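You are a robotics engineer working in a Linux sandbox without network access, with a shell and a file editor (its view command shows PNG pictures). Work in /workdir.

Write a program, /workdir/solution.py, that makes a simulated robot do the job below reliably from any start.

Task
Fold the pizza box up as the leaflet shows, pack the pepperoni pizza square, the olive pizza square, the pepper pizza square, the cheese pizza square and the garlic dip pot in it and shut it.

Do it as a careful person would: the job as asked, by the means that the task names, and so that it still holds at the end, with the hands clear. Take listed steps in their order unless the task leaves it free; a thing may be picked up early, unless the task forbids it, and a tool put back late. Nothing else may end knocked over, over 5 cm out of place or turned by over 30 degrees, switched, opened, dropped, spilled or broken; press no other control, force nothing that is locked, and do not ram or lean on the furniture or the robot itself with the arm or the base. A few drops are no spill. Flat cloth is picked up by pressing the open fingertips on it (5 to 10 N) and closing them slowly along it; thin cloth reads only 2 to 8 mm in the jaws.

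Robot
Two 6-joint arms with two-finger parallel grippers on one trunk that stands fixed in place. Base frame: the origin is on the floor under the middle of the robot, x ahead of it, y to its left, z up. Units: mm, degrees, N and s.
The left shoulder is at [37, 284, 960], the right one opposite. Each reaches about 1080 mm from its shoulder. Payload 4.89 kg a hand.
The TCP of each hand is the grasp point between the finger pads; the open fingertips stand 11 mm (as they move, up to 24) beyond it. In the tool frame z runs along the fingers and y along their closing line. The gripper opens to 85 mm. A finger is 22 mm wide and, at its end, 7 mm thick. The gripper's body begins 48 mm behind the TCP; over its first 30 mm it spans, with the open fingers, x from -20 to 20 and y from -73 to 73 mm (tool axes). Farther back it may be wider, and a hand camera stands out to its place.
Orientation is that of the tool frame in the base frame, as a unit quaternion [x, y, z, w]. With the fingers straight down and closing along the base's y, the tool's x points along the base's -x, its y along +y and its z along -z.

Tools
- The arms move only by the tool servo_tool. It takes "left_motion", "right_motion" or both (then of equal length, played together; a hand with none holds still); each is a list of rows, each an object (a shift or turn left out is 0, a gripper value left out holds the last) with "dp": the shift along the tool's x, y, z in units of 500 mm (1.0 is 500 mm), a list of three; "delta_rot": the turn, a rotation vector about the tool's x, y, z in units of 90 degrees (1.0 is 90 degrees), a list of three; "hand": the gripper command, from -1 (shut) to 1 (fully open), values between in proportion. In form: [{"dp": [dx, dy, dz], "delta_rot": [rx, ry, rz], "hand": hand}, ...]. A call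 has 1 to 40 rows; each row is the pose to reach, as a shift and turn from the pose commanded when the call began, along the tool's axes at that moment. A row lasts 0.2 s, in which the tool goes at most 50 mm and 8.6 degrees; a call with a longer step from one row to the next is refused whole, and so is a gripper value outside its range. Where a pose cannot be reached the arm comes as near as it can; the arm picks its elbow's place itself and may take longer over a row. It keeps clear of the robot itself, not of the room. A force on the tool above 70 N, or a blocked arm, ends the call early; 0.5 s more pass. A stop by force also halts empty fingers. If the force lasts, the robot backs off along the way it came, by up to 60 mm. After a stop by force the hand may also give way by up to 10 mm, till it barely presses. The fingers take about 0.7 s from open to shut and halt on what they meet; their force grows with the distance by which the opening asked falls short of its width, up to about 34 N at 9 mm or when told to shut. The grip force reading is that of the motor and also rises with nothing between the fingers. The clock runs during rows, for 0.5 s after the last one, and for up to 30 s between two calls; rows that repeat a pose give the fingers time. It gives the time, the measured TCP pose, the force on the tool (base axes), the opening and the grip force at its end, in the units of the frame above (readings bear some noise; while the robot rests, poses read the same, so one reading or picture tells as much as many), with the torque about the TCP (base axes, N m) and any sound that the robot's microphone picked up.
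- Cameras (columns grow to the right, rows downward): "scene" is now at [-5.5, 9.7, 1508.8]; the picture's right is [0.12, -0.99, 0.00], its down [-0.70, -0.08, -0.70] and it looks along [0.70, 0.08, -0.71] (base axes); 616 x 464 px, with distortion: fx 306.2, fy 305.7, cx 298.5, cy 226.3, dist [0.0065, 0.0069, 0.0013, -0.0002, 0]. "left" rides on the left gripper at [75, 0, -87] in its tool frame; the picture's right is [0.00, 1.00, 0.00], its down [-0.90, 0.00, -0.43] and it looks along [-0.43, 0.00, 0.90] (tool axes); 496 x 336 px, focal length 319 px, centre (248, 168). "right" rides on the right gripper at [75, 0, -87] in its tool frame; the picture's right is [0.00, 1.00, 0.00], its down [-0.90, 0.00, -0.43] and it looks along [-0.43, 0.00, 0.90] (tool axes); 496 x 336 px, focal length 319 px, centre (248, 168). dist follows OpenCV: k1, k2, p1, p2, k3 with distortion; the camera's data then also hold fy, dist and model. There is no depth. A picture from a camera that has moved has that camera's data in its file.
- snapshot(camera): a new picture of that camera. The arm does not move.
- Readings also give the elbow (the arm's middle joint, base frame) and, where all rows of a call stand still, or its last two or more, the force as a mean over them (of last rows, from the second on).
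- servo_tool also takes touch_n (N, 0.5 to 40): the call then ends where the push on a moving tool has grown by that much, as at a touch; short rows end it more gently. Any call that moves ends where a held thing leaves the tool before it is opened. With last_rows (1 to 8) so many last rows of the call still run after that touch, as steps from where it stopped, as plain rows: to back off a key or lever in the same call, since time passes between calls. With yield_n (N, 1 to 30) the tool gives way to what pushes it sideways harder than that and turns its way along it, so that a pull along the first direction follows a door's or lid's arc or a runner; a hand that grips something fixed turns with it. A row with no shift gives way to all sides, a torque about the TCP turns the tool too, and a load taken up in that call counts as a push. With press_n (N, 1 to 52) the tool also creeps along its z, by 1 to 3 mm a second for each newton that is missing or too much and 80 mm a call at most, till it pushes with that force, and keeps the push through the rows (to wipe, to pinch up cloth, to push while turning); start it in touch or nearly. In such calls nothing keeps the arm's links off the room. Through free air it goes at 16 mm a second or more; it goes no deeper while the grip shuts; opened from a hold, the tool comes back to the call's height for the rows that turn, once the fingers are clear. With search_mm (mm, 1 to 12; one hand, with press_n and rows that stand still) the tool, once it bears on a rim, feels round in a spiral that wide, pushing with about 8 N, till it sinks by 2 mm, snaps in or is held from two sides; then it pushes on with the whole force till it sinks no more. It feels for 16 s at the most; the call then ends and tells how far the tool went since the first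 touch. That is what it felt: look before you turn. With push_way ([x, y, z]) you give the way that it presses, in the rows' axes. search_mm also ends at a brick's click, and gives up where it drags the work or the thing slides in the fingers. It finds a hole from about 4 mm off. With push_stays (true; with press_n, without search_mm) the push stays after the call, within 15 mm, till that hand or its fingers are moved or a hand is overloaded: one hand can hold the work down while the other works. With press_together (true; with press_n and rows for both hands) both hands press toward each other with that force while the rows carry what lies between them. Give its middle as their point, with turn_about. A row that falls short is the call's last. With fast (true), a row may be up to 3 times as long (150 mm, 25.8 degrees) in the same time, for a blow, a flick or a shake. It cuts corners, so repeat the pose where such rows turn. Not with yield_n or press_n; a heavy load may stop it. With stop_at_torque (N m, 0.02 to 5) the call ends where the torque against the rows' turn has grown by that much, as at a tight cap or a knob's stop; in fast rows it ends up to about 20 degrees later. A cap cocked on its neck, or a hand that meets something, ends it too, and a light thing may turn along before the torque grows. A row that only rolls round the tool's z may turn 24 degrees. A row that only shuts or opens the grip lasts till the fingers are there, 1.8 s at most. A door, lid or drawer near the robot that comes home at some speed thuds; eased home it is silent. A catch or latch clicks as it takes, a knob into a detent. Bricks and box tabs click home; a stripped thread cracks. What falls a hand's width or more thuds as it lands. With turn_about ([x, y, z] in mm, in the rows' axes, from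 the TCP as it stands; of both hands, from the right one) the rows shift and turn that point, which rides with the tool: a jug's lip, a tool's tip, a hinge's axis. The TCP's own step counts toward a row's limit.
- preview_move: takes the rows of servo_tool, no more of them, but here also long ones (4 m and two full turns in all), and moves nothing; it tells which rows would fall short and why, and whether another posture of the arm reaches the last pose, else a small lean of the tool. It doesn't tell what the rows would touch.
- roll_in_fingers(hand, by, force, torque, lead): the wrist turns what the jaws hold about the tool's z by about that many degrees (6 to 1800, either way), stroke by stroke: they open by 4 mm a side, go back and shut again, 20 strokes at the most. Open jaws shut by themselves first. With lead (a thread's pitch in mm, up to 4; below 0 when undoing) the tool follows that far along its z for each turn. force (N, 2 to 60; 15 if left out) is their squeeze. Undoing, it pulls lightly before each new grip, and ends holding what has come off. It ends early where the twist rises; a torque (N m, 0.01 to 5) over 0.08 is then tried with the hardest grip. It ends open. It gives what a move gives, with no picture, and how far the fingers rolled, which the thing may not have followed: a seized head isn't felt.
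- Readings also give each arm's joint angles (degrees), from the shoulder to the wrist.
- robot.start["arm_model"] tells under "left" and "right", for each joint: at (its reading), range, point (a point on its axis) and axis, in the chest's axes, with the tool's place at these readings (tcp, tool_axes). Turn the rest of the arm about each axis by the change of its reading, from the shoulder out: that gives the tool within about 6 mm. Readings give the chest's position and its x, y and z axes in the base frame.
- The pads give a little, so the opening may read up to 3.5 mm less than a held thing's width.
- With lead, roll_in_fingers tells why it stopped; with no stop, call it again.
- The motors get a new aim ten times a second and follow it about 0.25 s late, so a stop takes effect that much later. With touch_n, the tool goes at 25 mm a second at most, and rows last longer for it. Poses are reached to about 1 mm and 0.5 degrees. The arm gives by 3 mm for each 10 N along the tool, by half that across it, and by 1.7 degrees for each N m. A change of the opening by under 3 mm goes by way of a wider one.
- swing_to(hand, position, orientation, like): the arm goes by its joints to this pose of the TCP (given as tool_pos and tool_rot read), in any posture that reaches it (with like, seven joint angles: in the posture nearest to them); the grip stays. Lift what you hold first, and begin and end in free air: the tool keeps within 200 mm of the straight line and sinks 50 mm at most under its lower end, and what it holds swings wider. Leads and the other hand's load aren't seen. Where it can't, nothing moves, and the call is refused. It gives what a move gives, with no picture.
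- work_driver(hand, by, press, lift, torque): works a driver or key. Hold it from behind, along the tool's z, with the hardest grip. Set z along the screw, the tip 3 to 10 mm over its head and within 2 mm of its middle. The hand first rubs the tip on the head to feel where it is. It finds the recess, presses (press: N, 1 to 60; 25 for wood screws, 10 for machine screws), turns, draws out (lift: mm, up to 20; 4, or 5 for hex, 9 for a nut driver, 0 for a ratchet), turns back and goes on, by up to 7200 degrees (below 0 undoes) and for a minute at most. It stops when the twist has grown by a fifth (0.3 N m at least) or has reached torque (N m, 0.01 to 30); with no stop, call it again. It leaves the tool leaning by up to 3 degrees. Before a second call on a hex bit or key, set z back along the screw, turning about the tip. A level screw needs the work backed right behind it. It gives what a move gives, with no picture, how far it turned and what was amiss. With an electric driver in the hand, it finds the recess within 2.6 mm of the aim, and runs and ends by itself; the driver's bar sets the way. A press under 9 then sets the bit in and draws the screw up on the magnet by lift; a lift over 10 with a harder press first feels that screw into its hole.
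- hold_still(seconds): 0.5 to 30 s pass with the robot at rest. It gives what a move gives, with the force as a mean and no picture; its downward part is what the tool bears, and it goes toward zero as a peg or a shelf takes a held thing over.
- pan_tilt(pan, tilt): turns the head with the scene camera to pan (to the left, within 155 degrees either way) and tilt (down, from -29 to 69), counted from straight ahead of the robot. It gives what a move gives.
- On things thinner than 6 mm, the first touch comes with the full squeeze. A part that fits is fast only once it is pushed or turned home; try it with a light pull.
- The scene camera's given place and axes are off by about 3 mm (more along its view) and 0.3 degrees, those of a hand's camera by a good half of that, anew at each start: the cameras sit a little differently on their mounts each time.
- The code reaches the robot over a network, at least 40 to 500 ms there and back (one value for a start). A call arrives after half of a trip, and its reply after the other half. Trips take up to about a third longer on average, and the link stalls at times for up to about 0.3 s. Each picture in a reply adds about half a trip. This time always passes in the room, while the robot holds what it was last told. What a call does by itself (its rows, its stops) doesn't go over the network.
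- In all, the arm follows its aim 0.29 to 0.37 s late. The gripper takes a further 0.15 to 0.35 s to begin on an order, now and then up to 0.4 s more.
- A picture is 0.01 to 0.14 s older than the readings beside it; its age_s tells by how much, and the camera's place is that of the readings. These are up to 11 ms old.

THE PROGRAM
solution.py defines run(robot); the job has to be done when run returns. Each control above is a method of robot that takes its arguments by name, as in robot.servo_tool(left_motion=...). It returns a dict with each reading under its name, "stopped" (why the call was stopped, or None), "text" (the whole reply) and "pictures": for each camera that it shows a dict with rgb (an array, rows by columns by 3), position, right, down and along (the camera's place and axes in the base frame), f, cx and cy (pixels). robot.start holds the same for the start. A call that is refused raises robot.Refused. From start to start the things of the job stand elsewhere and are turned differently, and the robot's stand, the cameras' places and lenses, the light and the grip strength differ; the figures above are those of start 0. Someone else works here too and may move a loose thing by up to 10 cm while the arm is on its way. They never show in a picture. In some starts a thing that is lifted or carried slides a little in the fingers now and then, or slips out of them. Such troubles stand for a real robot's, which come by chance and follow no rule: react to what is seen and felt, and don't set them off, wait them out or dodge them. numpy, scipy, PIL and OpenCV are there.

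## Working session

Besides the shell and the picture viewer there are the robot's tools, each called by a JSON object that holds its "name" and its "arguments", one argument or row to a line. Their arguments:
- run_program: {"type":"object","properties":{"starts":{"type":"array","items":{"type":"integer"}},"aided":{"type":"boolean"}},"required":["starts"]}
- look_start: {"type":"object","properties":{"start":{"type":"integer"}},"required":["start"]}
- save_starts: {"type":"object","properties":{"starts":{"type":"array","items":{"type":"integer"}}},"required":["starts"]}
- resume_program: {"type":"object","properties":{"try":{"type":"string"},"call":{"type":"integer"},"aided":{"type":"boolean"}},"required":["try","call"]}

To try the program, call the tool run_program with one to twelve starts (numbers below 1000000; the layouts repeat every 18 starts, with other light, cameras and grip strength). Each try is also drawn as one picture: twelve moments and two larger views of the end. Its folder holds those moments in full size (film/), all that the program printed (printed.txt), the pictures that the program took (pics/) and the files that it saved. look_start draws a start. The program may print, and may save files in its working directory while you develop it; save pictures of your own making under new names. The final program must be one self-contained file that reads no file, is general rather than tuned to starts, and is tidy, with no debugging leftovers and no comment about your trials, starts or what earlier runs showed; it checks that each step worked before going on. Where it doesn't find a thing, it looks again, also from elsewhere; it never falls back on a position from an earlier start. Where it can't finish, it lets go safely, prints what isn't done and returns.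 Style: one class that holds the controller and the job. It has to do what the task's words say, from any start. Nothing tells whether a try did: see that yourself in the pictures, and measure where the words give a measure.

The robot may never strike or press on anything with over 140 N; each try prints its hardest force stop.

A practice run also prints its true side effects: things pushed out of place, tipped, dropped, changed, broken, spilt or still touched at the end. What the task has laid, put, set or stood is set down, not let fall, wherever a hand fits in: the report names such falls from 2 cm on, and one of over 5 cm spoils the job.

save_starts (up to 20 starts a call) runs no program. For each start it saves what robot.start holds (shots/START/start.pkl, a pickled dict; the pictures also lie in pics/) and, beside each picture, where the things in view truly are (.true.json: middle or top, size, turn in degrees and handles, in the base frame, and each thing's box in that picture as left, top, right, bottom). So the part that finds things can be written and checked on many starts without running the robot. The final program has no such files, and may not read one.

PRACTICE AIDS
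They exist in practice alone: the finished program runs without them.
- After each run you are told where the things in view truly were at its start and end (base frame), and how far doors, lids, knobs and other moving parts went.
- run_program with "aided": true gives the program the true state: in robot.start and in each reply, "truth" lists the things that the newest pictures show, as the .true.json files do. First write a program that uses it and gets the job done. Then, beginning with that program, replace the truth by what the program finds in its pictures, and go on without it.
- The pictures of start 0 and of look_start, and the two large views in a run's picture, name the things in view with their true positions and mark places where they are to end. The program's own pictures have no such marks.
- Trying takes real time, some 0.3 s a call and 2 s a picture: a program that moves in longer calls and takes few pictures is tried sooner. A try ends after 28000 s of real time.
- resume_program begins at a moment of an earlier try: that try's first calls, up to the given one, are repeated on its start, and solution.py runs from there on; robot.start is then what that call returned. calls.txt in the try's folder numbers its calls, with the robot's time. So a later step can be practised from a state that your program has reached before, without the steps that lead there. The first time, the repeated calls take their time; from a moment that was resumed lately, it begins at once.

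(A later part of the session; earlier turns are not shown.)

View /workdir/v/a.png

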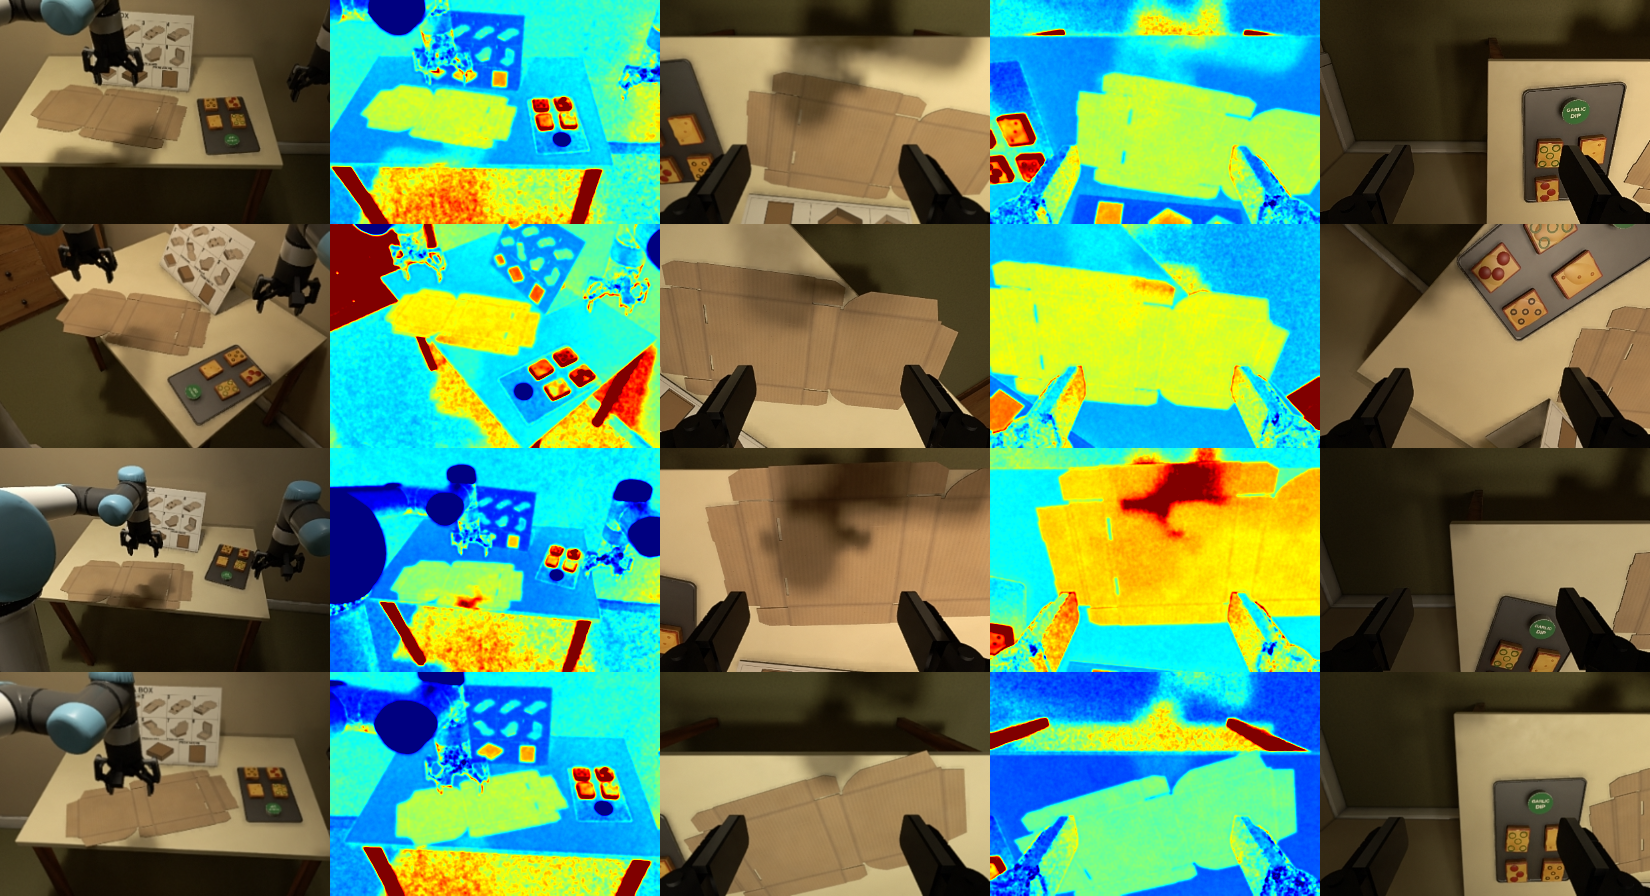

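```bash
cd /workdir; ls; cat geo.py; cat dev.py
```

```text
__pycache__
dev.py
geo.py
job.py
job_aided_ok.py
pics
runs
sheet.py
shots
solution.py
start0
v
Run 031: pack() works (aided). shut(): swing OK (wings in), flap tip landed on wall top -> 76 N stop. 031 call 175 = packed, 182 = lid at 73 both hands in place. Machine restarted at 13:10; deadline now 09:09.
Run 033: tuck() WORKS (horn to -85, left press_n 18, horn eases back); lid stays shut (L 94, BW 87.5). Whole aided pipeline OK, ~490 sim s (~20 real min). "simulator could not run" -> just retry.
Plan: drag blank (2 hands) to 118 mm from table edge (near side overhangs), yaw=table yaw, 35 mm from tray; after step 7 relocate by gripping front wall if far wing out of reach. j7 limit: camera may not point along arm plane outward (+-5 deg).
import numpy as np, cv2, json, pickle
def ray(p,uv):
    uv=np.atleast_2d(np.array(uv,float))
    K=np.array([[p['f'],0,p['cx']],[0,p.get('fy',p['f']),p['cy']],[0,0,1]])
    n=cv2.undistortPoints(uv.reshape(-1,1,2),K,np.array(p.get('dist',[0]*5),float)).reshape(-1,2)
    return n[:,:1]*np.array(p['right'])+n[:,1:]*np.array(p['down'])+np.array(p['along'])
def onz(p,uv,z):
    d=ray(p,uv); o=np.array(p['position']); return o+d*((z-o[2])/d[:,2:3])
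def proj(p,X):
    X=np.atleast_2d(X)-np.array(p['position'])
    c=np.stack([X@np.array(p['right']),X@np.array(p['down']),X@np.array(p['along'])],1)
    K=np.array([[p['f'],0,p['cx']],[0,p.get('fy',p['f']),p['cy']],[0,0,1]])
    return cv2.projectPoints(c,np.zeros(3),np.zeros(3),K,np.array(p.get('dist',[0]*5),float))[0].reshape(-1,2)
def load(path):
    p=json.load(open(path[:-4]+'.json')); p['rgb']=cv2.imread(path)[:,:,::-1].copy(); return p
def ortho(p,c,yaw,u0,u1,v0,v1,s,z):
    # image columns = -v (lid at left), rows = -u (robot at bottom)
    V,U=np.meshgrid(np.arange(v1,v0,-1/s),np.arange(u1,u0,-1/s))
    a=np.radians(yaw)
    X=np.stack([c[0]+U*np.cos(a)-V*np.sin(a),c[1]+U*np.sin(a)+V*np.cos(a),np.full_like(U,z)],-1).reshape(-1,3)-np.array(p['position'])
    x=X@np.array(p['right']);y=X@np.array(p['down']);w=X@np.array(p['along'])
    x/=w;y/=w
    k=p.get('dist',[0]*5); r2=x*x+y*y; g=1+k[0]*r2+k[1]*r2*r2
    xd=x*g+2*k[2]*x*y+k[3]*(r2+2*x*x); yd=y*g+k[2]*(r2+2*y*y)+2*k[3]*x*y
    return cv2.remap(p['rgb'],(xd*p['f']+p['cx']).reshape(U.shape).astype(np.float32),(yd*p.get('fy',p['f'])+p['cy']).reshape(U.shape).astype(np.float32),cv2.INTER_CUBIC)
import numpy as np, time
from scipy.spatial.transform import Rotation as Rot
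np.set_printoptions(precision=1,suppress=True,linewidth=200)
D=np.diag([-1.,1,-1])
def rot(ax,deg):
    ax=np.array({'x':(1,0,0),'y':(0,1,0),'z':(0,0,1)}[ax] if isinstance(ax,str) else ax,float)
    return Rot.from_rotvec(ax/np.linalg.norm(ax)*np.radians(deg)).as_matrix()
def frame(z,y):
    z=np.array(z,float);z/=np.linalg.norm(z);y=np.array(y,float);y-=z*(y@z);y/=np.linalg.norm(y)
    return np.stack([np.cross(y,z),y,z],1)
def g(w): return float(np.clip(w/42.5-1,-1,1))
class C:
    def __init__(s,robot,verbose=True):
        s.r=robot; s.last=robot.start; s.v=verbose
        s.cmd={h:s.pose(h) for h in('left','right')}
        s.T={}; s.note(robot.start)
    def note(s,o):
        t=o.get('truth')
        if t:
            if isinstance(t,dict): t=t['things']
            s.now={x['name']:x for x in t}; s.T.update(s.now)
    def pose(s,h): return np.array(s.last[h+'_tool_pos']),Rot.from_quat(s.last[h+'_tool_rot']).as_matrix()
    def F(s,h): return np.array(s.last[h+'_contact_force'])
    def line(s,h,p,R=None,w=None,v=40,a=7,n=None,frm=None):
        p0,R0=frm[:2] if frm else s.cmd[h]; p=np.array(p,float); R=R0 if R is None else R
        rv=Rot.from_matrix(R0.T@R).as_rotvec()
        n=n or int(max(1,np.ceil(np.linalg.norm(p-p0)/v),np.ceil(np.degrees(np.linalg.norm(rv))/a)))
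        return [(p0+(p-p0)*i/n,R0@Rot.from_rotvec(rv*i/n).as_matrix(),w) for i in range(1,n+1)]
    def play(s,tag='',left=None,right=None,**kw):
        P={h:list(x) for h,x in(('left',left),('right',right)) if x}
        for h,x in P.items(): P[h]=s.line(h,*x[0],v=48,a=8.4)+x[1:]
        n=max(len(x) for x in P.values())
        for x in P.values(): x+=[x[-1]]*(n-len(x))
        for k in range(0,n,40):
            A={}
            for h,x in P.items():
                p0,R0=s.cmd[h]; rows=[]
                for p,R,w in x[k:k+40]:
                    row=dict(dp=list(R0.T@(p-p0)/500),delta_rot=list(Rot.from_matrix(R0.T@R).as_rotvec()/(np.pi/2)))
                    if w is not None: row['hand']=g(w)
                    rows.append(row)
                A[h+'_motion']=rows
            s.last=s.r.servo_tool(**A,**kw)
            for h,x in P.items():
                tgt=x[k:k+40][-1]
                s.cmd[h]=tgt[:2]
                if s.last['stopped'] or 'press_n' in kw:
                    p,R=s.pose(h); f=R.T@s.F(h)
                    s.cmd[h]=(p-R@(f*[.15,.15,.3]),tgt[1] if np.linalg.norm(Rot.from_matrix(R.T@tgt[1]).as_rotvec())<.03 else R)
                elif np.linalg.norm(s.F(h))<2 and not kw:
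                    e=s.pose(h)[0]-tgt[0]; s.cmd[h]=(tgt[0]+e*(1 if np.linalg.norm(e)>3 else .5),tgt[1])
                if s.v:
                    o='left' if h=='right' else 'right'; B=getattr(s,'B',np.eye(3)); cc=getattr(s,'c',np.zeros(3))
                    st=s.last['stopped'] or ''
                    print(f"{s.last['time']:.0f} {tag} {h[0]} at{B.T@(s.pose(h)[0]-cc)} e{B.T@(s.pose(h)[0]-tgt[0])} F{B.T@s.F(h)} w{s.last[h+'_width']:.0f}"+(f" oF{B.T@s.F(o)}" if len(P)==1 else ''),'TOUCH' if 'as was asked' in st else st,*[l for l in s.last['text'].split('\n') if any(k in l.lower() for k in('sound','hear','click','short','thud'))])
            if s.last['stopped'] and 'held thing left' in s.last['stopped']:
                import re
                i=k+int(re.search(r'row (\d+)',s.last['stopped']).group(1)); rest={}
                for h,x in P.items():
                    s.cmd[h]=s.pose(h); q=x[min(i,n-1)]; rest[h]=s.line(h,*q)+x[i+1:]
                return s.play(tag+'+',**rest,**kw)
            if s.last['stopped']: break
        return s.last
    def move(s,h,p,R=None,w=None,v=40,a=7,n=None,tag='',still=0,**kw):
        L=s.line(h,p,R,w,v,a,n); L+=[L[-1]]*still
        return s.play(tag,**{h:L},**kw)
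    def snap(s,*cams):
        seen={}
        for c in cams or('scene',):
            o=s.r.snapshot(camera=c); s.note(o); seen.update(getattr(s,'now',{}))
        b=seen.get('pizza box')
        print('   TRUTH',(*b['centre'],b['yaw'],b['tilt']) if b else '',*[''.join(w[0] for w in n[10:].split()).upper()+'=%.0f'%x['now'] for n,x in sorted(seen.items()) if 'now' in x and abs(x['now'])>2])
        return o
    def box(s):
        b=s.T['pizza box']; a=s.T['pizza box left side']; 
        s.c=np.array([*b['centre'][:2],740.]); s.B=rot('z',b['yaw'])
    def W(s,u,v,z): return s.c+s.B@np.array([u,v,z],float)
```

```bash
cd /workdir; cat job.py; cat solution.py; cat sheet.py
```

```text
import sys; sys.path.insert(0,'/workdir')
from dev import *
def ext(w): return 24-58*(0.996-np.sqrt(1-((w/2-5.2)/58)**2))
def lean(a,roll=0,b=0): return rot('x',a)@rot('y',b)@D@rot('z',roll)
A=np.array
sn=lambda a:np.sin(np.radians(a)); cs=lambda a:np.cos(np.radians(a)); dd=lambda a:A([-cs(a),sn(a)])
class J(C):
    def at(s,tip,Rb,w=0,send=True):
        R=s.B@Rb
        return (s.W(*tip)-ext(w)*R[:,2],R,w if send else None)
    def tip(s,h):
        p,R=s.pose(h); return s.B.T@(p+ext(s.last[h+'_width'])*R[:,2]-s.c)
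    def through(s,h,poses,v=45,a=8,frm=None):
        rows=[]; cur=frm or s.cmd[h]
        for q in poses:
            rows+=s.line(h,q[0],q[1],q[2],v,a,frm=cur); cur=q
        return rows
    def go(s,h,poses,tag='',v=45,a=8,still=0,**kw):
        rows=s.through(h,poses,v,a); rows+=rows[-1:]*still
        return s.play(tag,**{h:rows},**kw)
    def up(s,h,d): return (s.cmd[h][0]+[0,0,d],s.cmd[h][1],None)
    def sync(s,h): s.cmd[h]=s.pose(h)
    def truth_box(s,*cams):
        s.T.pop('pizza box',None)
        s.snap(*cams)
        b=s.T.get('pizza box')
        if b is None: print('no box truth'); return
        ax=[x['axis'] for n,x in s.T.items() if n in('pizza box back wall',)]
        s.c=A([*b['centre'][:2],740.]); s.B=rot('z',b['yaw'])
    def hold(s,h,uv,Rb,n=25):
        s.go(h,[s.at((*uv,110),Rb),s.at((*uv,18),Rb)],'hold')
        s.go(h,[s.at((*uv,-10),Rb)],'touch',v=4,touch_n=5)
        p,R=s.cmd[h]; base=A([60,420 if h=='left' else -420,p[2]]); d=(base-p)/np.linalg.norm(base-p)
        s.move(h,p+1.5*d,n=3,still=4,press_n=n,push_stays=True,push_way=list(R.T@[0,0,-1]),tag='press')
    def release(s,h,d=110):
        s.go(h,[s.up(h,20),s.up(h,d)],'release',v=30); s.sync(h)
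    def padpose(s,e,inw,cam,x,z,t=5,w=50,side=0):
        Z=A([0,0,1.]); y=inw*cs(t)+Z*sn(t); Rb=frame(inw*sn(t)-Z*cs(t),y)
        if Rb[:,0]@A([*cam,0])<0: Rb=Rb@rot('z',180)
        return s.at(e+inw*x+Z*z+y*w/2,Rb,w)
    def engage(s,h,e,inw,cam,x0,high):
        P=lambda x,z:s.padpose(e,inw,cam,x,z); I=s.B@inw
        s.go(h,([P(x0-8,75)] if high else [])+[P(x0-8,7)],'to edge')
        s.go(h,[P(x0-8,-8)],'table',v=3,touch_n=3)
        p,R=s.cmd[h]
        s.move(h,p-[0,0,.7]+5*I,n=2,still=5,press_n=11,push_stays=True,push_way=list(R.T@I),tag='edge')
        return (s.tip(h)-e)@inw-s.last[h+'_width']/2
    def fold(s,h,edge,inw,L,cam,over,wait=3,first=38):
        e=A([*edge,0.]); inw=A([*inw,0.]); I=s.B@inw; Z=A([0,0,1.]); give=A([1/3.2,1/2.2])
        w3=lambda q:I*q[0]+Z*q[1]; E=lambda a:L*dd(a)+1.5*dd(a-90)
        load=lambda a,f:give*(-f*dd(a)+5*min(1,a/18)*dd(a+90))
        off=0
        for k in range(4):
            off=s.engage(h,e,inw,cam,off,k==0)
            p,R=s.cmd[h]; p=p-w3(E(0)+load(0,-s.F(h)@I))
            s.play('lift',**{h:[(p+w3(E(a)+load(a,16+k)),R,None) for a in np.r_[0,0,np.linspace(0,first,int(first/3.8)+1)]]})
            f=s.F(h)@w3(dd(first)); print(f'   off {off:.1f} f {f:.1f}')
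            if s.dbg: s.snap(h)
            s.play('off',**{h:[(s.cmd[h][0]+w3(q),R,None) for q in((-10,2),(-L*(1-cs(first))-18,-4))]}); s.sync(h)
            if f>3: break
        if not over: return off
        o2=s.engage(h,e,inw,cam,off,False)
        a0=.6*(first-13); b0=E(a0)[1]+.9
        c=lambda a:E(a)-b0*dd(max(a,85))
        hinge=o2-c(a0)[0]
        path=lambda a:c(a)+load(a,np.interp(a,[15,40,70],[9,5,0]))
        p,R=s.cmd[h]; p=p-w3(c(a0)+give*[-s.F(h)@I,0])
        s.play('fold',**{h:[(p+w3(path(a)),R,None) for a in np.r_[np.linspace(a0,50,7),np.linspace(50,over,int((over-50)/10)+2)[1:]]]})
        q=s.padpose(e,inw,cam,hinge+c(over)[0],1.5+c(over)[1])[0]; er=s.pose(h)[0]-q; print(f'   hinge {hinge-L:.1f} er',s.B.T@er,s.B.T@s.F(h))
        p=s.cmd[h][0]-er*1.15
        s.play('set',**{h:[(p,R,None)]*int(wait*5)})
        if s.dbg: s.snap(h)
        p=s.cmd[h][0]-w3(path(over))
        rows=[(p+w3(path(a)),R,None) for a in np.linspace(over,over*.55,5)[1:]]
        rows+=[(rows[-1][0]+w3(q),R,None) for q in((-8,10),(-12,50))]
        s.play('back',**{h:rows}); s.sync(h)
        return hinge-L
    def pusher(s,E,ang,t,back=14):
        d=lambda a:A([-np.cos(np.radians(a)),np.sin(np.radians(a))])
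        y=d(180-t); up=d(90-t); c=E-back*d(max(ang,90-t))
        n=d(ang-90); step=12*y+6*up; pad=6.5*y
        tip=c-step+n*max(0,(step-pad)@n) if ang>90-t else c-step
        tip[1]=max(tip[1],1+6.5*abs(y[1]))
        return tip
    def ear(s,h,su,sv,Rb,shut=14):
        E=lambda ua,vc,w,z=12:s.at((su*(ua+w/2),sv*vc,z),Rb,w)
        rows=s.through(h,[E(138,138,6,66),E(142,134,8)])
        rows+=s.through(h,[E(100,137,42),E(78,130,42),E(70,112,42),E(66,92,42),E(62,78,42),E(71,74,42)],v=18,frm=rows[-1])
        rows+=[E(99-shut,74,shut)]*8
        s.play('ear',**{h:rows})
        if s.dbg: s.snap(h)
        rows=[E(69,74,46)]*3
        rows+=s.through(h,[E(62,85,46),E(66,122,46,16),E(66,122,46,80)],v=25,frm=rows[-1])
        s.play('ear back',**{h:rows})
    def front(s,h='right'):
        off=s.fold(h,(0,-201),(0,1),48,(1,0),0,0,68)
        s.snap('left')
        H0=A([-101.5+off+1,1.5])
        def face(al,psi,r): return H0+48*dd(al)+6.8*dd(al+psi/2)+r*dd(al+psi)+1.5*dd(al+psi-90)
        def chain(al,psi): return s.pusher(face(al,psi,44.7),al+psi,0,np.interp(al+psi,[110,180],[11,4]))
        def grip(a,w): return s.at((0,a[0]-w/2,a[1]),lean(0,180),w)
        PS=lambda al:np.interp(al,[0,5,20,45,65,92],[22,31,45,55,65,78])
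        q=chain(0,20)
        rows=s.through(h,[grip(q+[-8,30],0),grip(q+[-6,1.5],0)])+[grip(q+[-2,1.5],0)]
        for al in (0,2,5,10,17,24,31,38,45): rows.append(grip(chain(al,PS(al)),0))
        s.play('raise',**{h:rows}); s.snap('left')
        rows=[grip(chain(al,PS(al)),w) for al,w in zip(np.linspace(50,92,8),np.linspace(0,36,8))]
        rows+=[grip(chain(93,psi),38) for psi in (82,87)]
        s.play('raise',**{h:rows}); s.snap('left')
        b=H0[0]-1
        def down(psi):
            a=face(92,psi,np.interp(psi,[90,170],[28.5,32])); return grip(a,a[0]-b)
        s.play('down',**{h:[down(t) for t in np.linspace(95,135,6)]}); s.snap('left')
        s.play('down',**{h:[down(t) for t in np.linspace(140,168,5)]}); s.snap('left')
        vc=H0[0]+3.4
        rows=[s.at((0,vc,z),lean(0,180),w) for z,w in((22,10),(24,7),(25,7),(25,7))]
        rows+=s.through(h,[s.at((10,vc,28),lean(0,180,-48),7)],a=6,frm=rows[-1])
        s.play('lean',**{h:rows}); s.snap('left')
        for n in (20,35,48):
            p,R=s.cmd[h]
            s.move(h,p,n=3,still=5,press_n=n,push_stays=True,push_way=list(R.T@[0,0,-1]),tag='press')
            s.snap('left')
        p,R=s.cmd[h]
        s.play('pinch',**{h:[(p,R,0)]*6}); s.snap('left')
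        s.play('open',**{h:[(p,R,24)]*4}); s.snap('left')
        s.play('open',**{h:[(p+[0,0,25],R,24)]*2+[(p+[0,0,25],R,50)]*3+[(p+[0,0,z],R,50) for z in (50,80)]}); s.snap('left','right')
    def back(s,h='left'):
        off=s.fold(h,(0,381.5),(0,-1),39,(-1,0),0,0,55)
        s.snap('scene')
        H=A([-101.5+off+1,1.5]); e=A([0,0,0.]); inw=A([0,-1,0.])
        E=lambda bw,li,fl,r=39:H+48*dd(bw)+193*dd(bw+li)+r*dd(bw+li+fl)
        hook=lambda T,fl,ov:s.padpose(e,inw,(-1,0),*(E(.55*T,.45*T,fl)+[-1,-ov]))
        rows=s.through(h,[hook(0,0,-4),hook(0,25,14)],v=10)
        rows+=[hook(T,fl,ov) for T,fl,ov in((0,34,14),(0,42,14),(1,48,14),(3,50,14),(6,50,14),(10,50,14),(15,48,15),(21,45,16),(28,42,17),(35,39,18),(42,36,19),(49,34,20),(55,33,21))]
        s.play('hook',**{h:rows}); s.snap('scene')
        def grip(bw,li,fl,w):
            x,z=E(bw,li,fl,19); return s.at((0,-x,z),lean(bw+li+fl-90),w)
        rows=[]
        for w in (36,22,8,0,0,0):
            p,R,_=grip(30,25,33,w); rows.append((p+s.B@inw*w/2,R,w))
        s.play('grasp',**{h:rows})
        rows=[grip(bw,np.interp(bw,[30,90],[25,15]),np.interp(bw,[30,90],[33,0]),0) for bw in np.linspace(30,90,13)[1:]]
        s.play('swing',**{h:rows})
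        p,R=s.cmd[h]
        s.move(h,p,n=3,still=10,press_n=7,push_way=[0,0,-1],tag='pull'); s.snap('scene')
        rows=[grip(bw,10,0,0) for bw in np.linspace(91,48,9)[1:]]
        rows+=[grip(48,10,0,w) for w in (30,60,80)]
        rows+=[(rows[-1][0]-40*rows[-1][1][:,2],rows[-1][1],80)]
        s.play('rest',**{h:rows}); s.snap('right','scene','left')
    def lidframe(s,bw,lam):
        s.L=rot('x',lam); s.Lo=A([0,101.5+48*cs(bw),1.5+48*sn(bw)])
    def lid(s,tip,Rl,w): return s.at(s.Lo+s.L@A(tip,float),s.L@Rl,w)
    def wing(s,su,h='left',turn=130,tilt=18,shut=6):
        base=frame((-su*sn(tilt),-cs(tilt),0),(0,0,-1)); C=A([su*92,0,0.])
        def G(th,w,up=0):
            Q=rot('y',-su*th); return s.lid(C+Q@(A([su*21,153,0])-up*base[:,2]),Q@base,w)
        s.go(h,[G(0,80,80),G(0,80)],'to wing')
        s.play('grasp',**{h:[G(0,w) for w in(50,20,0,0,0,0)]})
        rows=[G(t,0) for t in np.linspace(0,turn,18)[1:]]
        s.play('turn',**{h:rows+rows[-1:]*5}); s.snap('scene')
        rows=[G(t,0) for t in np.linspace(turn,70,9)[1:]]+[G(70,30)]*3+[G(70,30,u) for u in (30,60,85)]
        s.play('let go',**{h:rows}); s.snap('scene')
        def N(rho,w,up=0,back=0):
            Q=base@rot('z',-su*rho); y=-Q[:,1]
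            return s.lid(A([su*68,152,-1.5-11*sn(rho)-back])+y*w/2-up*base[:,2],Q,w)
        s.go(h,[N(0,80,85,38),N(0,80,0,38),N(0,80),N(44,80)],'straddle')
        rows=[N(r,w) for r,w in((44,66),(43,57),(37,54),(30,50),(23,46),(16,42),(9,37),(3,31),(0,24),(0,16),(0,10))]
        s.play('pinch',**{h:rows+[N(0,shut)]*12}); s.snap('scene')
        rows=[N(0,w) for w in(20,40,60,80,80)]+s.through(h,[N(0,80,0,30),N(0,80,85,30)],frm=N(0,80))
        s.play('let go',**{h:rows}); s.snap('scene')
    def flap(s,h='left',turn=115):
        base=frame((0,-1,0),(0,0,-1))
        def G(th,w,up=0):
            Q=rot('x',th); return s.lid(A([0,193,0])+Q@A([0,17+up,0]),Q@base,w)
        s.go(h,[G(0,80,70),G(0,80)],'to flap')
        s.play('grasp',**{h:[G(0,w) for w in(50,20,0,0,0,0)]})
        rows=[G(t,0) for t in np.linspace(0,turn,16)[1:]]
        s.play('turn',**{h:rows+rows[-1:]*5}); s.snap('scene')
        rows=[G(t,0) for t in np.linspace(turn,60,8)[1:]]+[G(60,50)]*3+[G(60,50,u) for u in (30,70)]
        s.play('let go',**{h:rows}); s.snap('scene')
    def stretch(s,h,p,R):
        sg=1 if h=='left' else -1
        d=p-242.1*R[:,2]-A([60,420*sg,960]); ph=np.arctan2(d[1],d[0])+sg*np.arcsin(133.3/np.hypot(d[0],d[1]))
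        l=A([-np.sin(ph),np.cos(ph),0]); a=np.cross(R[:,2],l); a/=np.linalg.norm(a)
        w=d-100*a; return np.linalg.norm(w-l*(w@l))
    def pack(s,name,uv,h='right'):
        t=s.T[name]; c=A(t['centre']); wd=50 if 'pot' in name else 66
        yaw=0 if wd==50 else (t['yaw']+180)%180-90
        for a in range(0,36,4):
            Rp=s.B@lean(a,-90); Rg=rot('z',yaw)@lean(a,-90); zt=8+11*sn(a)*.6
            pp=s.W(*uv,3+zt)-ext(wd)*Rp[:,2]; pg=A([*c[:2],744+zt])-ext(wd)*Rg[:,2]
            if max(s.stretch(h,pp+[0,0,70],Rp),s.stretch(h,pg+[0,0,70],Rg))<805: break
        print(name,a)
        U=A([0,0,1.])
        s.go(h,[(pg+75*U,Rg,82),(pg+20*U,Rg,82),(pg,Rg,82)],'reach')
        s.play('grip',**{h:[(pg,Rg,wd-5)]*5})
        s.go(h,[(pg+20*U,Rg,None),(pg+72*U,Rg,None),(pp+72*U,Rp,None),(pp+7*U,Rp,None)],'carry')
        s.go(h,[(pp-6*U,Rp,None)],'set',v=3,touch_n=2.5)
        p=s.cmd[h][0]
        s.play('leave',**{h:[(p,Rp,wd+7)]*3+[(p+z*U,Rp,wd+7) for z in(15,45,72)]})
    def shut(s):
        l,r='left','right'; Rr=lean(25,-90)
        horn=lambda v,z:s.at((0,v-11*cs(25),z+11*sn(25)),Rr,0)
        s.go(r,[horn(-120,90),horn(-115,30),horn(-104,30)],'stop')
        def G(bw,li,be,w,sA,gap=0):
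            H=A([-101.5,1.5])+48*dd(bw); a=H+sA*dd(bw+li)+(1.5+gap)*dd(bw+li-90); y=dd(180-be)
            a=a+np.maximum(0,6.5*y@dd(bw+li+90))*dd(bw+li-90)
            m=a-y*w/2; return s.at((0,-m[0],m[1]),lean(-be),w)
        q=G(33,18,60,0,50,35)
        s.go(l,[(s.cmd[l][0]+[0,0,10],s.cmd[l][1],0),s.at((0,330,290),lean(-30),0),s.at((0,350,150),lean(-60),0),q],'behind')
        K=A([(33,18,60,0,50,12),(40,24,58,0,50,0),(58,30,50,0,50,0),(76,35,40,10,50,0),(89,40,30,40,52,0),(91,50,24,58,58,0),(91,62,20,68,64,0),(91,73,18,72,67,0)],float)
        rows=[G(*[np.interp(t,range(len(K)),K[:,j]) for j in range(6)]) for t in np.arange(0,len(K)-.9,1/3)]
        s.play('swing',**{l:rows[:14]}); s.snap('scene')
        s.play('swing',**{l:rows[14:]}); s.snap('scene','right')
    def tuck(s):
        l,r='left','right'; Rr=lean(25,-90)
        horn=lambda v,z:s.at((0,v-11*cs(25),z+11*sn(25)),Rr,0)
        s.go(r,[horn(-122,32),horn(-125,54),horn(-105,54)],'horn',v=20)
        s.go(r,[horn(-85,54)],'push',v=4); s.snap('scene')
        p,R=s.cmd[l]
        s.move(l,p,n=3,still=10,press_n=18,push_stays=True,push_way=list(R.T@[0,0,-1]),tag='press'); s.snap('scene','right')
        s.go(r,[horn(-91,54)],'ease',v=1); s.snap('scene')
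        s.go(r,[horn(-99,54)],'ease',v=1); s.snap('scene'); print(s.tip(l))
        s.go(r,[horn(-110,56),horn(-110,95),s.at((0,-70,100),Rr),s.at((0,-70,85),Rr)],'over',v=20)
        s.go(r,[s.at((0,-70,45),Rr)],'press',v=4,touch_n=12); print(s.tip(r)); s.snap('scene')
        p,R=s.pose(l)
        s.play('open',left=[(p+[0,0,z],R,82) for z in(0,0,0,10,30,60)]); s.snap('scene')
        s.release(r); s.snap('scene')
        s.r.hold_still(seconds=15); s.snap('scene','left','right')
    dbg=False
import sys; sys.path.insert(0,'/workdir')
from job import *
def run(robot):
    c=J(robot); c.c=A([741,178,740.]); c.B=rot('z',6)
    c.tuck()
import sys,glob,cv2,numpy as np
run=sys.argv[1]; sel=sys.argv[2:] 
fs=sorted(glob.glob(f'runs/{run}*/pics/*.png'))
if sel: fs=[f for f in fs if any(f.split('/')[-1].startswith(s) for s in sel)]
ims=[]
for f in fs:
    im=cv2.imread(f); im=cv2.resize(im,(496,336)); cv2.putText(im,f.split('/')[-1][:-4],(4,14),0,.5,(0,255,255),1); ims.append(im)
n=3 if len(ims)>4 else 2
while len(ims)%n: ims.append(np.zeros_like(ims[0]))
cv2.imwrite('v/a.png',np.vstack([np.hstack(ims[i:i+n]) for i in range(0,len(ims),n)]))
```

View /workdir/start0/pics/000_scene.png

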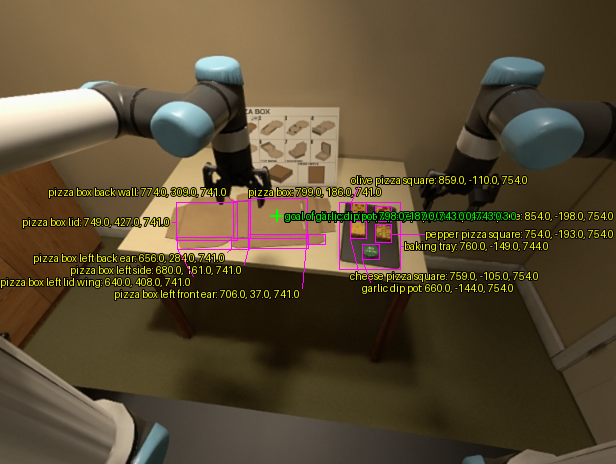

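```bash
cd /workdir; ls shots/0 shots/0/pics runs runs/033*; cat shots/0/pics/*scene.true.json | head -c 5000; nproc; free -g; python -c "
import cv2,scipy,numpy,sys;print(cv2.__version__,scipy.__version__,numpy.__version__,sys.version)"
```

```text
runs:
002_start0
003_start0
004_start0
005_start0
006_start0
007_start0
008_start0
009_start0
010_start0
011_start0
012_start0
013_start7
014_start7
015_start7
016_start7
017_start7
018_start7
019_start7
020_start7
021_start7
022_start7
023_start7
024_start7
025_start7
026_start7
027_start7
028_start7
029_start7
030_start7
031_start7
033_start7

runs/033_start7:
calls.txt
film
film.png
pics
printed.txt
solution.py

shots/0:
pics
start.pkl

shots/0/pics:
000_left.json
000_left.png
000_left.true.json
000_right.json
000_right.png
000_right.true.json
000_scene.json
000_scene.png
000_scene.true.json
{"time_s": 0.0, "things": [{"name": "pizza box", "centre": [799.0, 186.0, 741.0], "size": [193.0, 203.0, 3.0], "yaw": 12.0, "tilt": 0, "foot_top_z": [740.0, 743.0], "box": [248, 198, 307, 238]}, {"name": "pepperoni pizza square", "centre": [854.0, -198.0, 754.0], "size": [52.0, 66.0, 20.0], "yaw": 90.0, "tilt": 0, "foot_top_z": [744.0, 763.0], "box": [375, 206, 391, 221]}, {"name": "pizza box inside", "top": [798.0, 187.0, 743.0], "size": [166.0, 166.0], "yaw": 12.0}, {"name": "olive pizza square", "centre": [859.0, -110.0, 754.0], "size": [52.0, 66.0, 20.0], "yaw": 85.0, "tilt": 0, "foot_top_z": [744.0, 763.0], "box": [351, 202, 366, 218]}, {"name": "pepper pizza square", "centre": [754.0, -193.0, 754.0], "size": [52.0, 66.0, 20.0], "yaw": 83.0, "tilt": 0, "foot_top_z": [744.0, 763.0], "box": [375, 224, 391, 242]}, {"name": "cheese pizza square", "centre": [759.0, -105.0, 754.0], "size": [52.0, 66.0, 20.0], "yaw": 89.0, "tilt": 0, "foot_top_z":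 [744.0, 763.0], "box": [350, 221, 366, 238]}, {"name": "garlic dip pot", "centre": [660.0, -144.0, 754.0], "size": [50.0, 50.0, 20.0], "yaw": 87.0, "tilt": 0, "foot_top_z": [744.0, 764.0], "box": [362, 244, 379, 259]}, {"name": "pizza box left back ear", "centre": [656.0, 284.0, 741.0], "handles": [[661.0, 306.0, 741.0]], "moves": "turns", "axis": [0.98, 0.2, 0.0], "pivot": [660.0, 258.0, 741.0], "now": 0.0, "shut_open": [90.0, 0.0], "box": [231, 238, 249, 249]}, {"name": "pizza box left side", "centre": [680.0, 161.0, 741.0], "moves": "turns", "axis": [-0.2, 0.98, 0.0], "pivot": [704.0, 166.0, 741.0], "now": 0.0, "shut_open": [90.0, 0.0], "box": [248, 234, 308, 248]}, {"name": "pizza box left lid wing", "centre": [640.0, 408.0, 741.0], "handles": [[625.0, 416.0, 741.0]], "moves": "turns", "axis": [-0.2, 0.98, 0.0], "pivot": [659.0, 409.0, 741.0], "now": 0.0, "shut_open": [90.0, 0.0], "box": [177, 237, 231, 249]}, {"name": "pizza box left front ear", "centre": [706.0, 37.0, 741.0], "handles": [[720.0, 16.0, 741.0]], "moves": "turns", "axis": [-0.98, -0.2, 0.0], "pivot": [700.0, 65.0, 741.0], "now": -0.0, "shut_open": [90.0, 0.0], "box": [306, 234, 325, 244]}, {"name": "baking tray", "centre": [760.0, -149.0, 744.0], "size": [190.0, 290.0, 8.0], "yaw": 87.0, "tilt": 0, "foot_top_z": [740.0, 748.0], "box": [339, 202, 400, 269]}, {"name": "pizza box back wall", "centre": [774.0, 309.0, 741.0], "moves": "turns", "axis": [0.98, 0.2, 0.0], "pivot": [778.0, 285.0, 741.0], "now": -0.0, "shut_open": [90.0, 0.0], "box": [233, 201, 250, 238]}, {"name": "pizza box lid", "centre": [749.0, 427.0, 741.0], "moves": "turns", "axis": [0.98, 0.2, 0.0], "pivot": [769.0, 332.0, 741.0], "now": 0.0, "shut_open": [90.0, 0.0], "box": [176, 202, 237, 240]}]}2
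               total        used        free      shared  buff/cache   available
Mem:               3           0           3           0           0           3
Swap:              0           0           0
4.12.0 1.16.1 2.3.5 3.13.15 (main, Aug  5 2026, 12:25:43) [GCC 15.3.0]
```

```bash
cd /workdir; python -c "
import cv2,numpy as np,glob
ims=[]
for i in range(18):
    f=glob.glob(f'shots/{i}/pics/*scene.png')[0]
    im=cv2.imread(f); im=cv2.resize(im,(616,464)); cv2.putText(im,str(i),(4,24),0,.9,(0,255,255),2); ims.append(im)
for k in range(2):
    a=ims[9*k:9*k+9]
    cv2.imwrite(f'v/s{k}.png',np.vstack([np.hstack(a[i:i+3]) for i in range(0,9,3)]))
"
```

```text
(no output)
```

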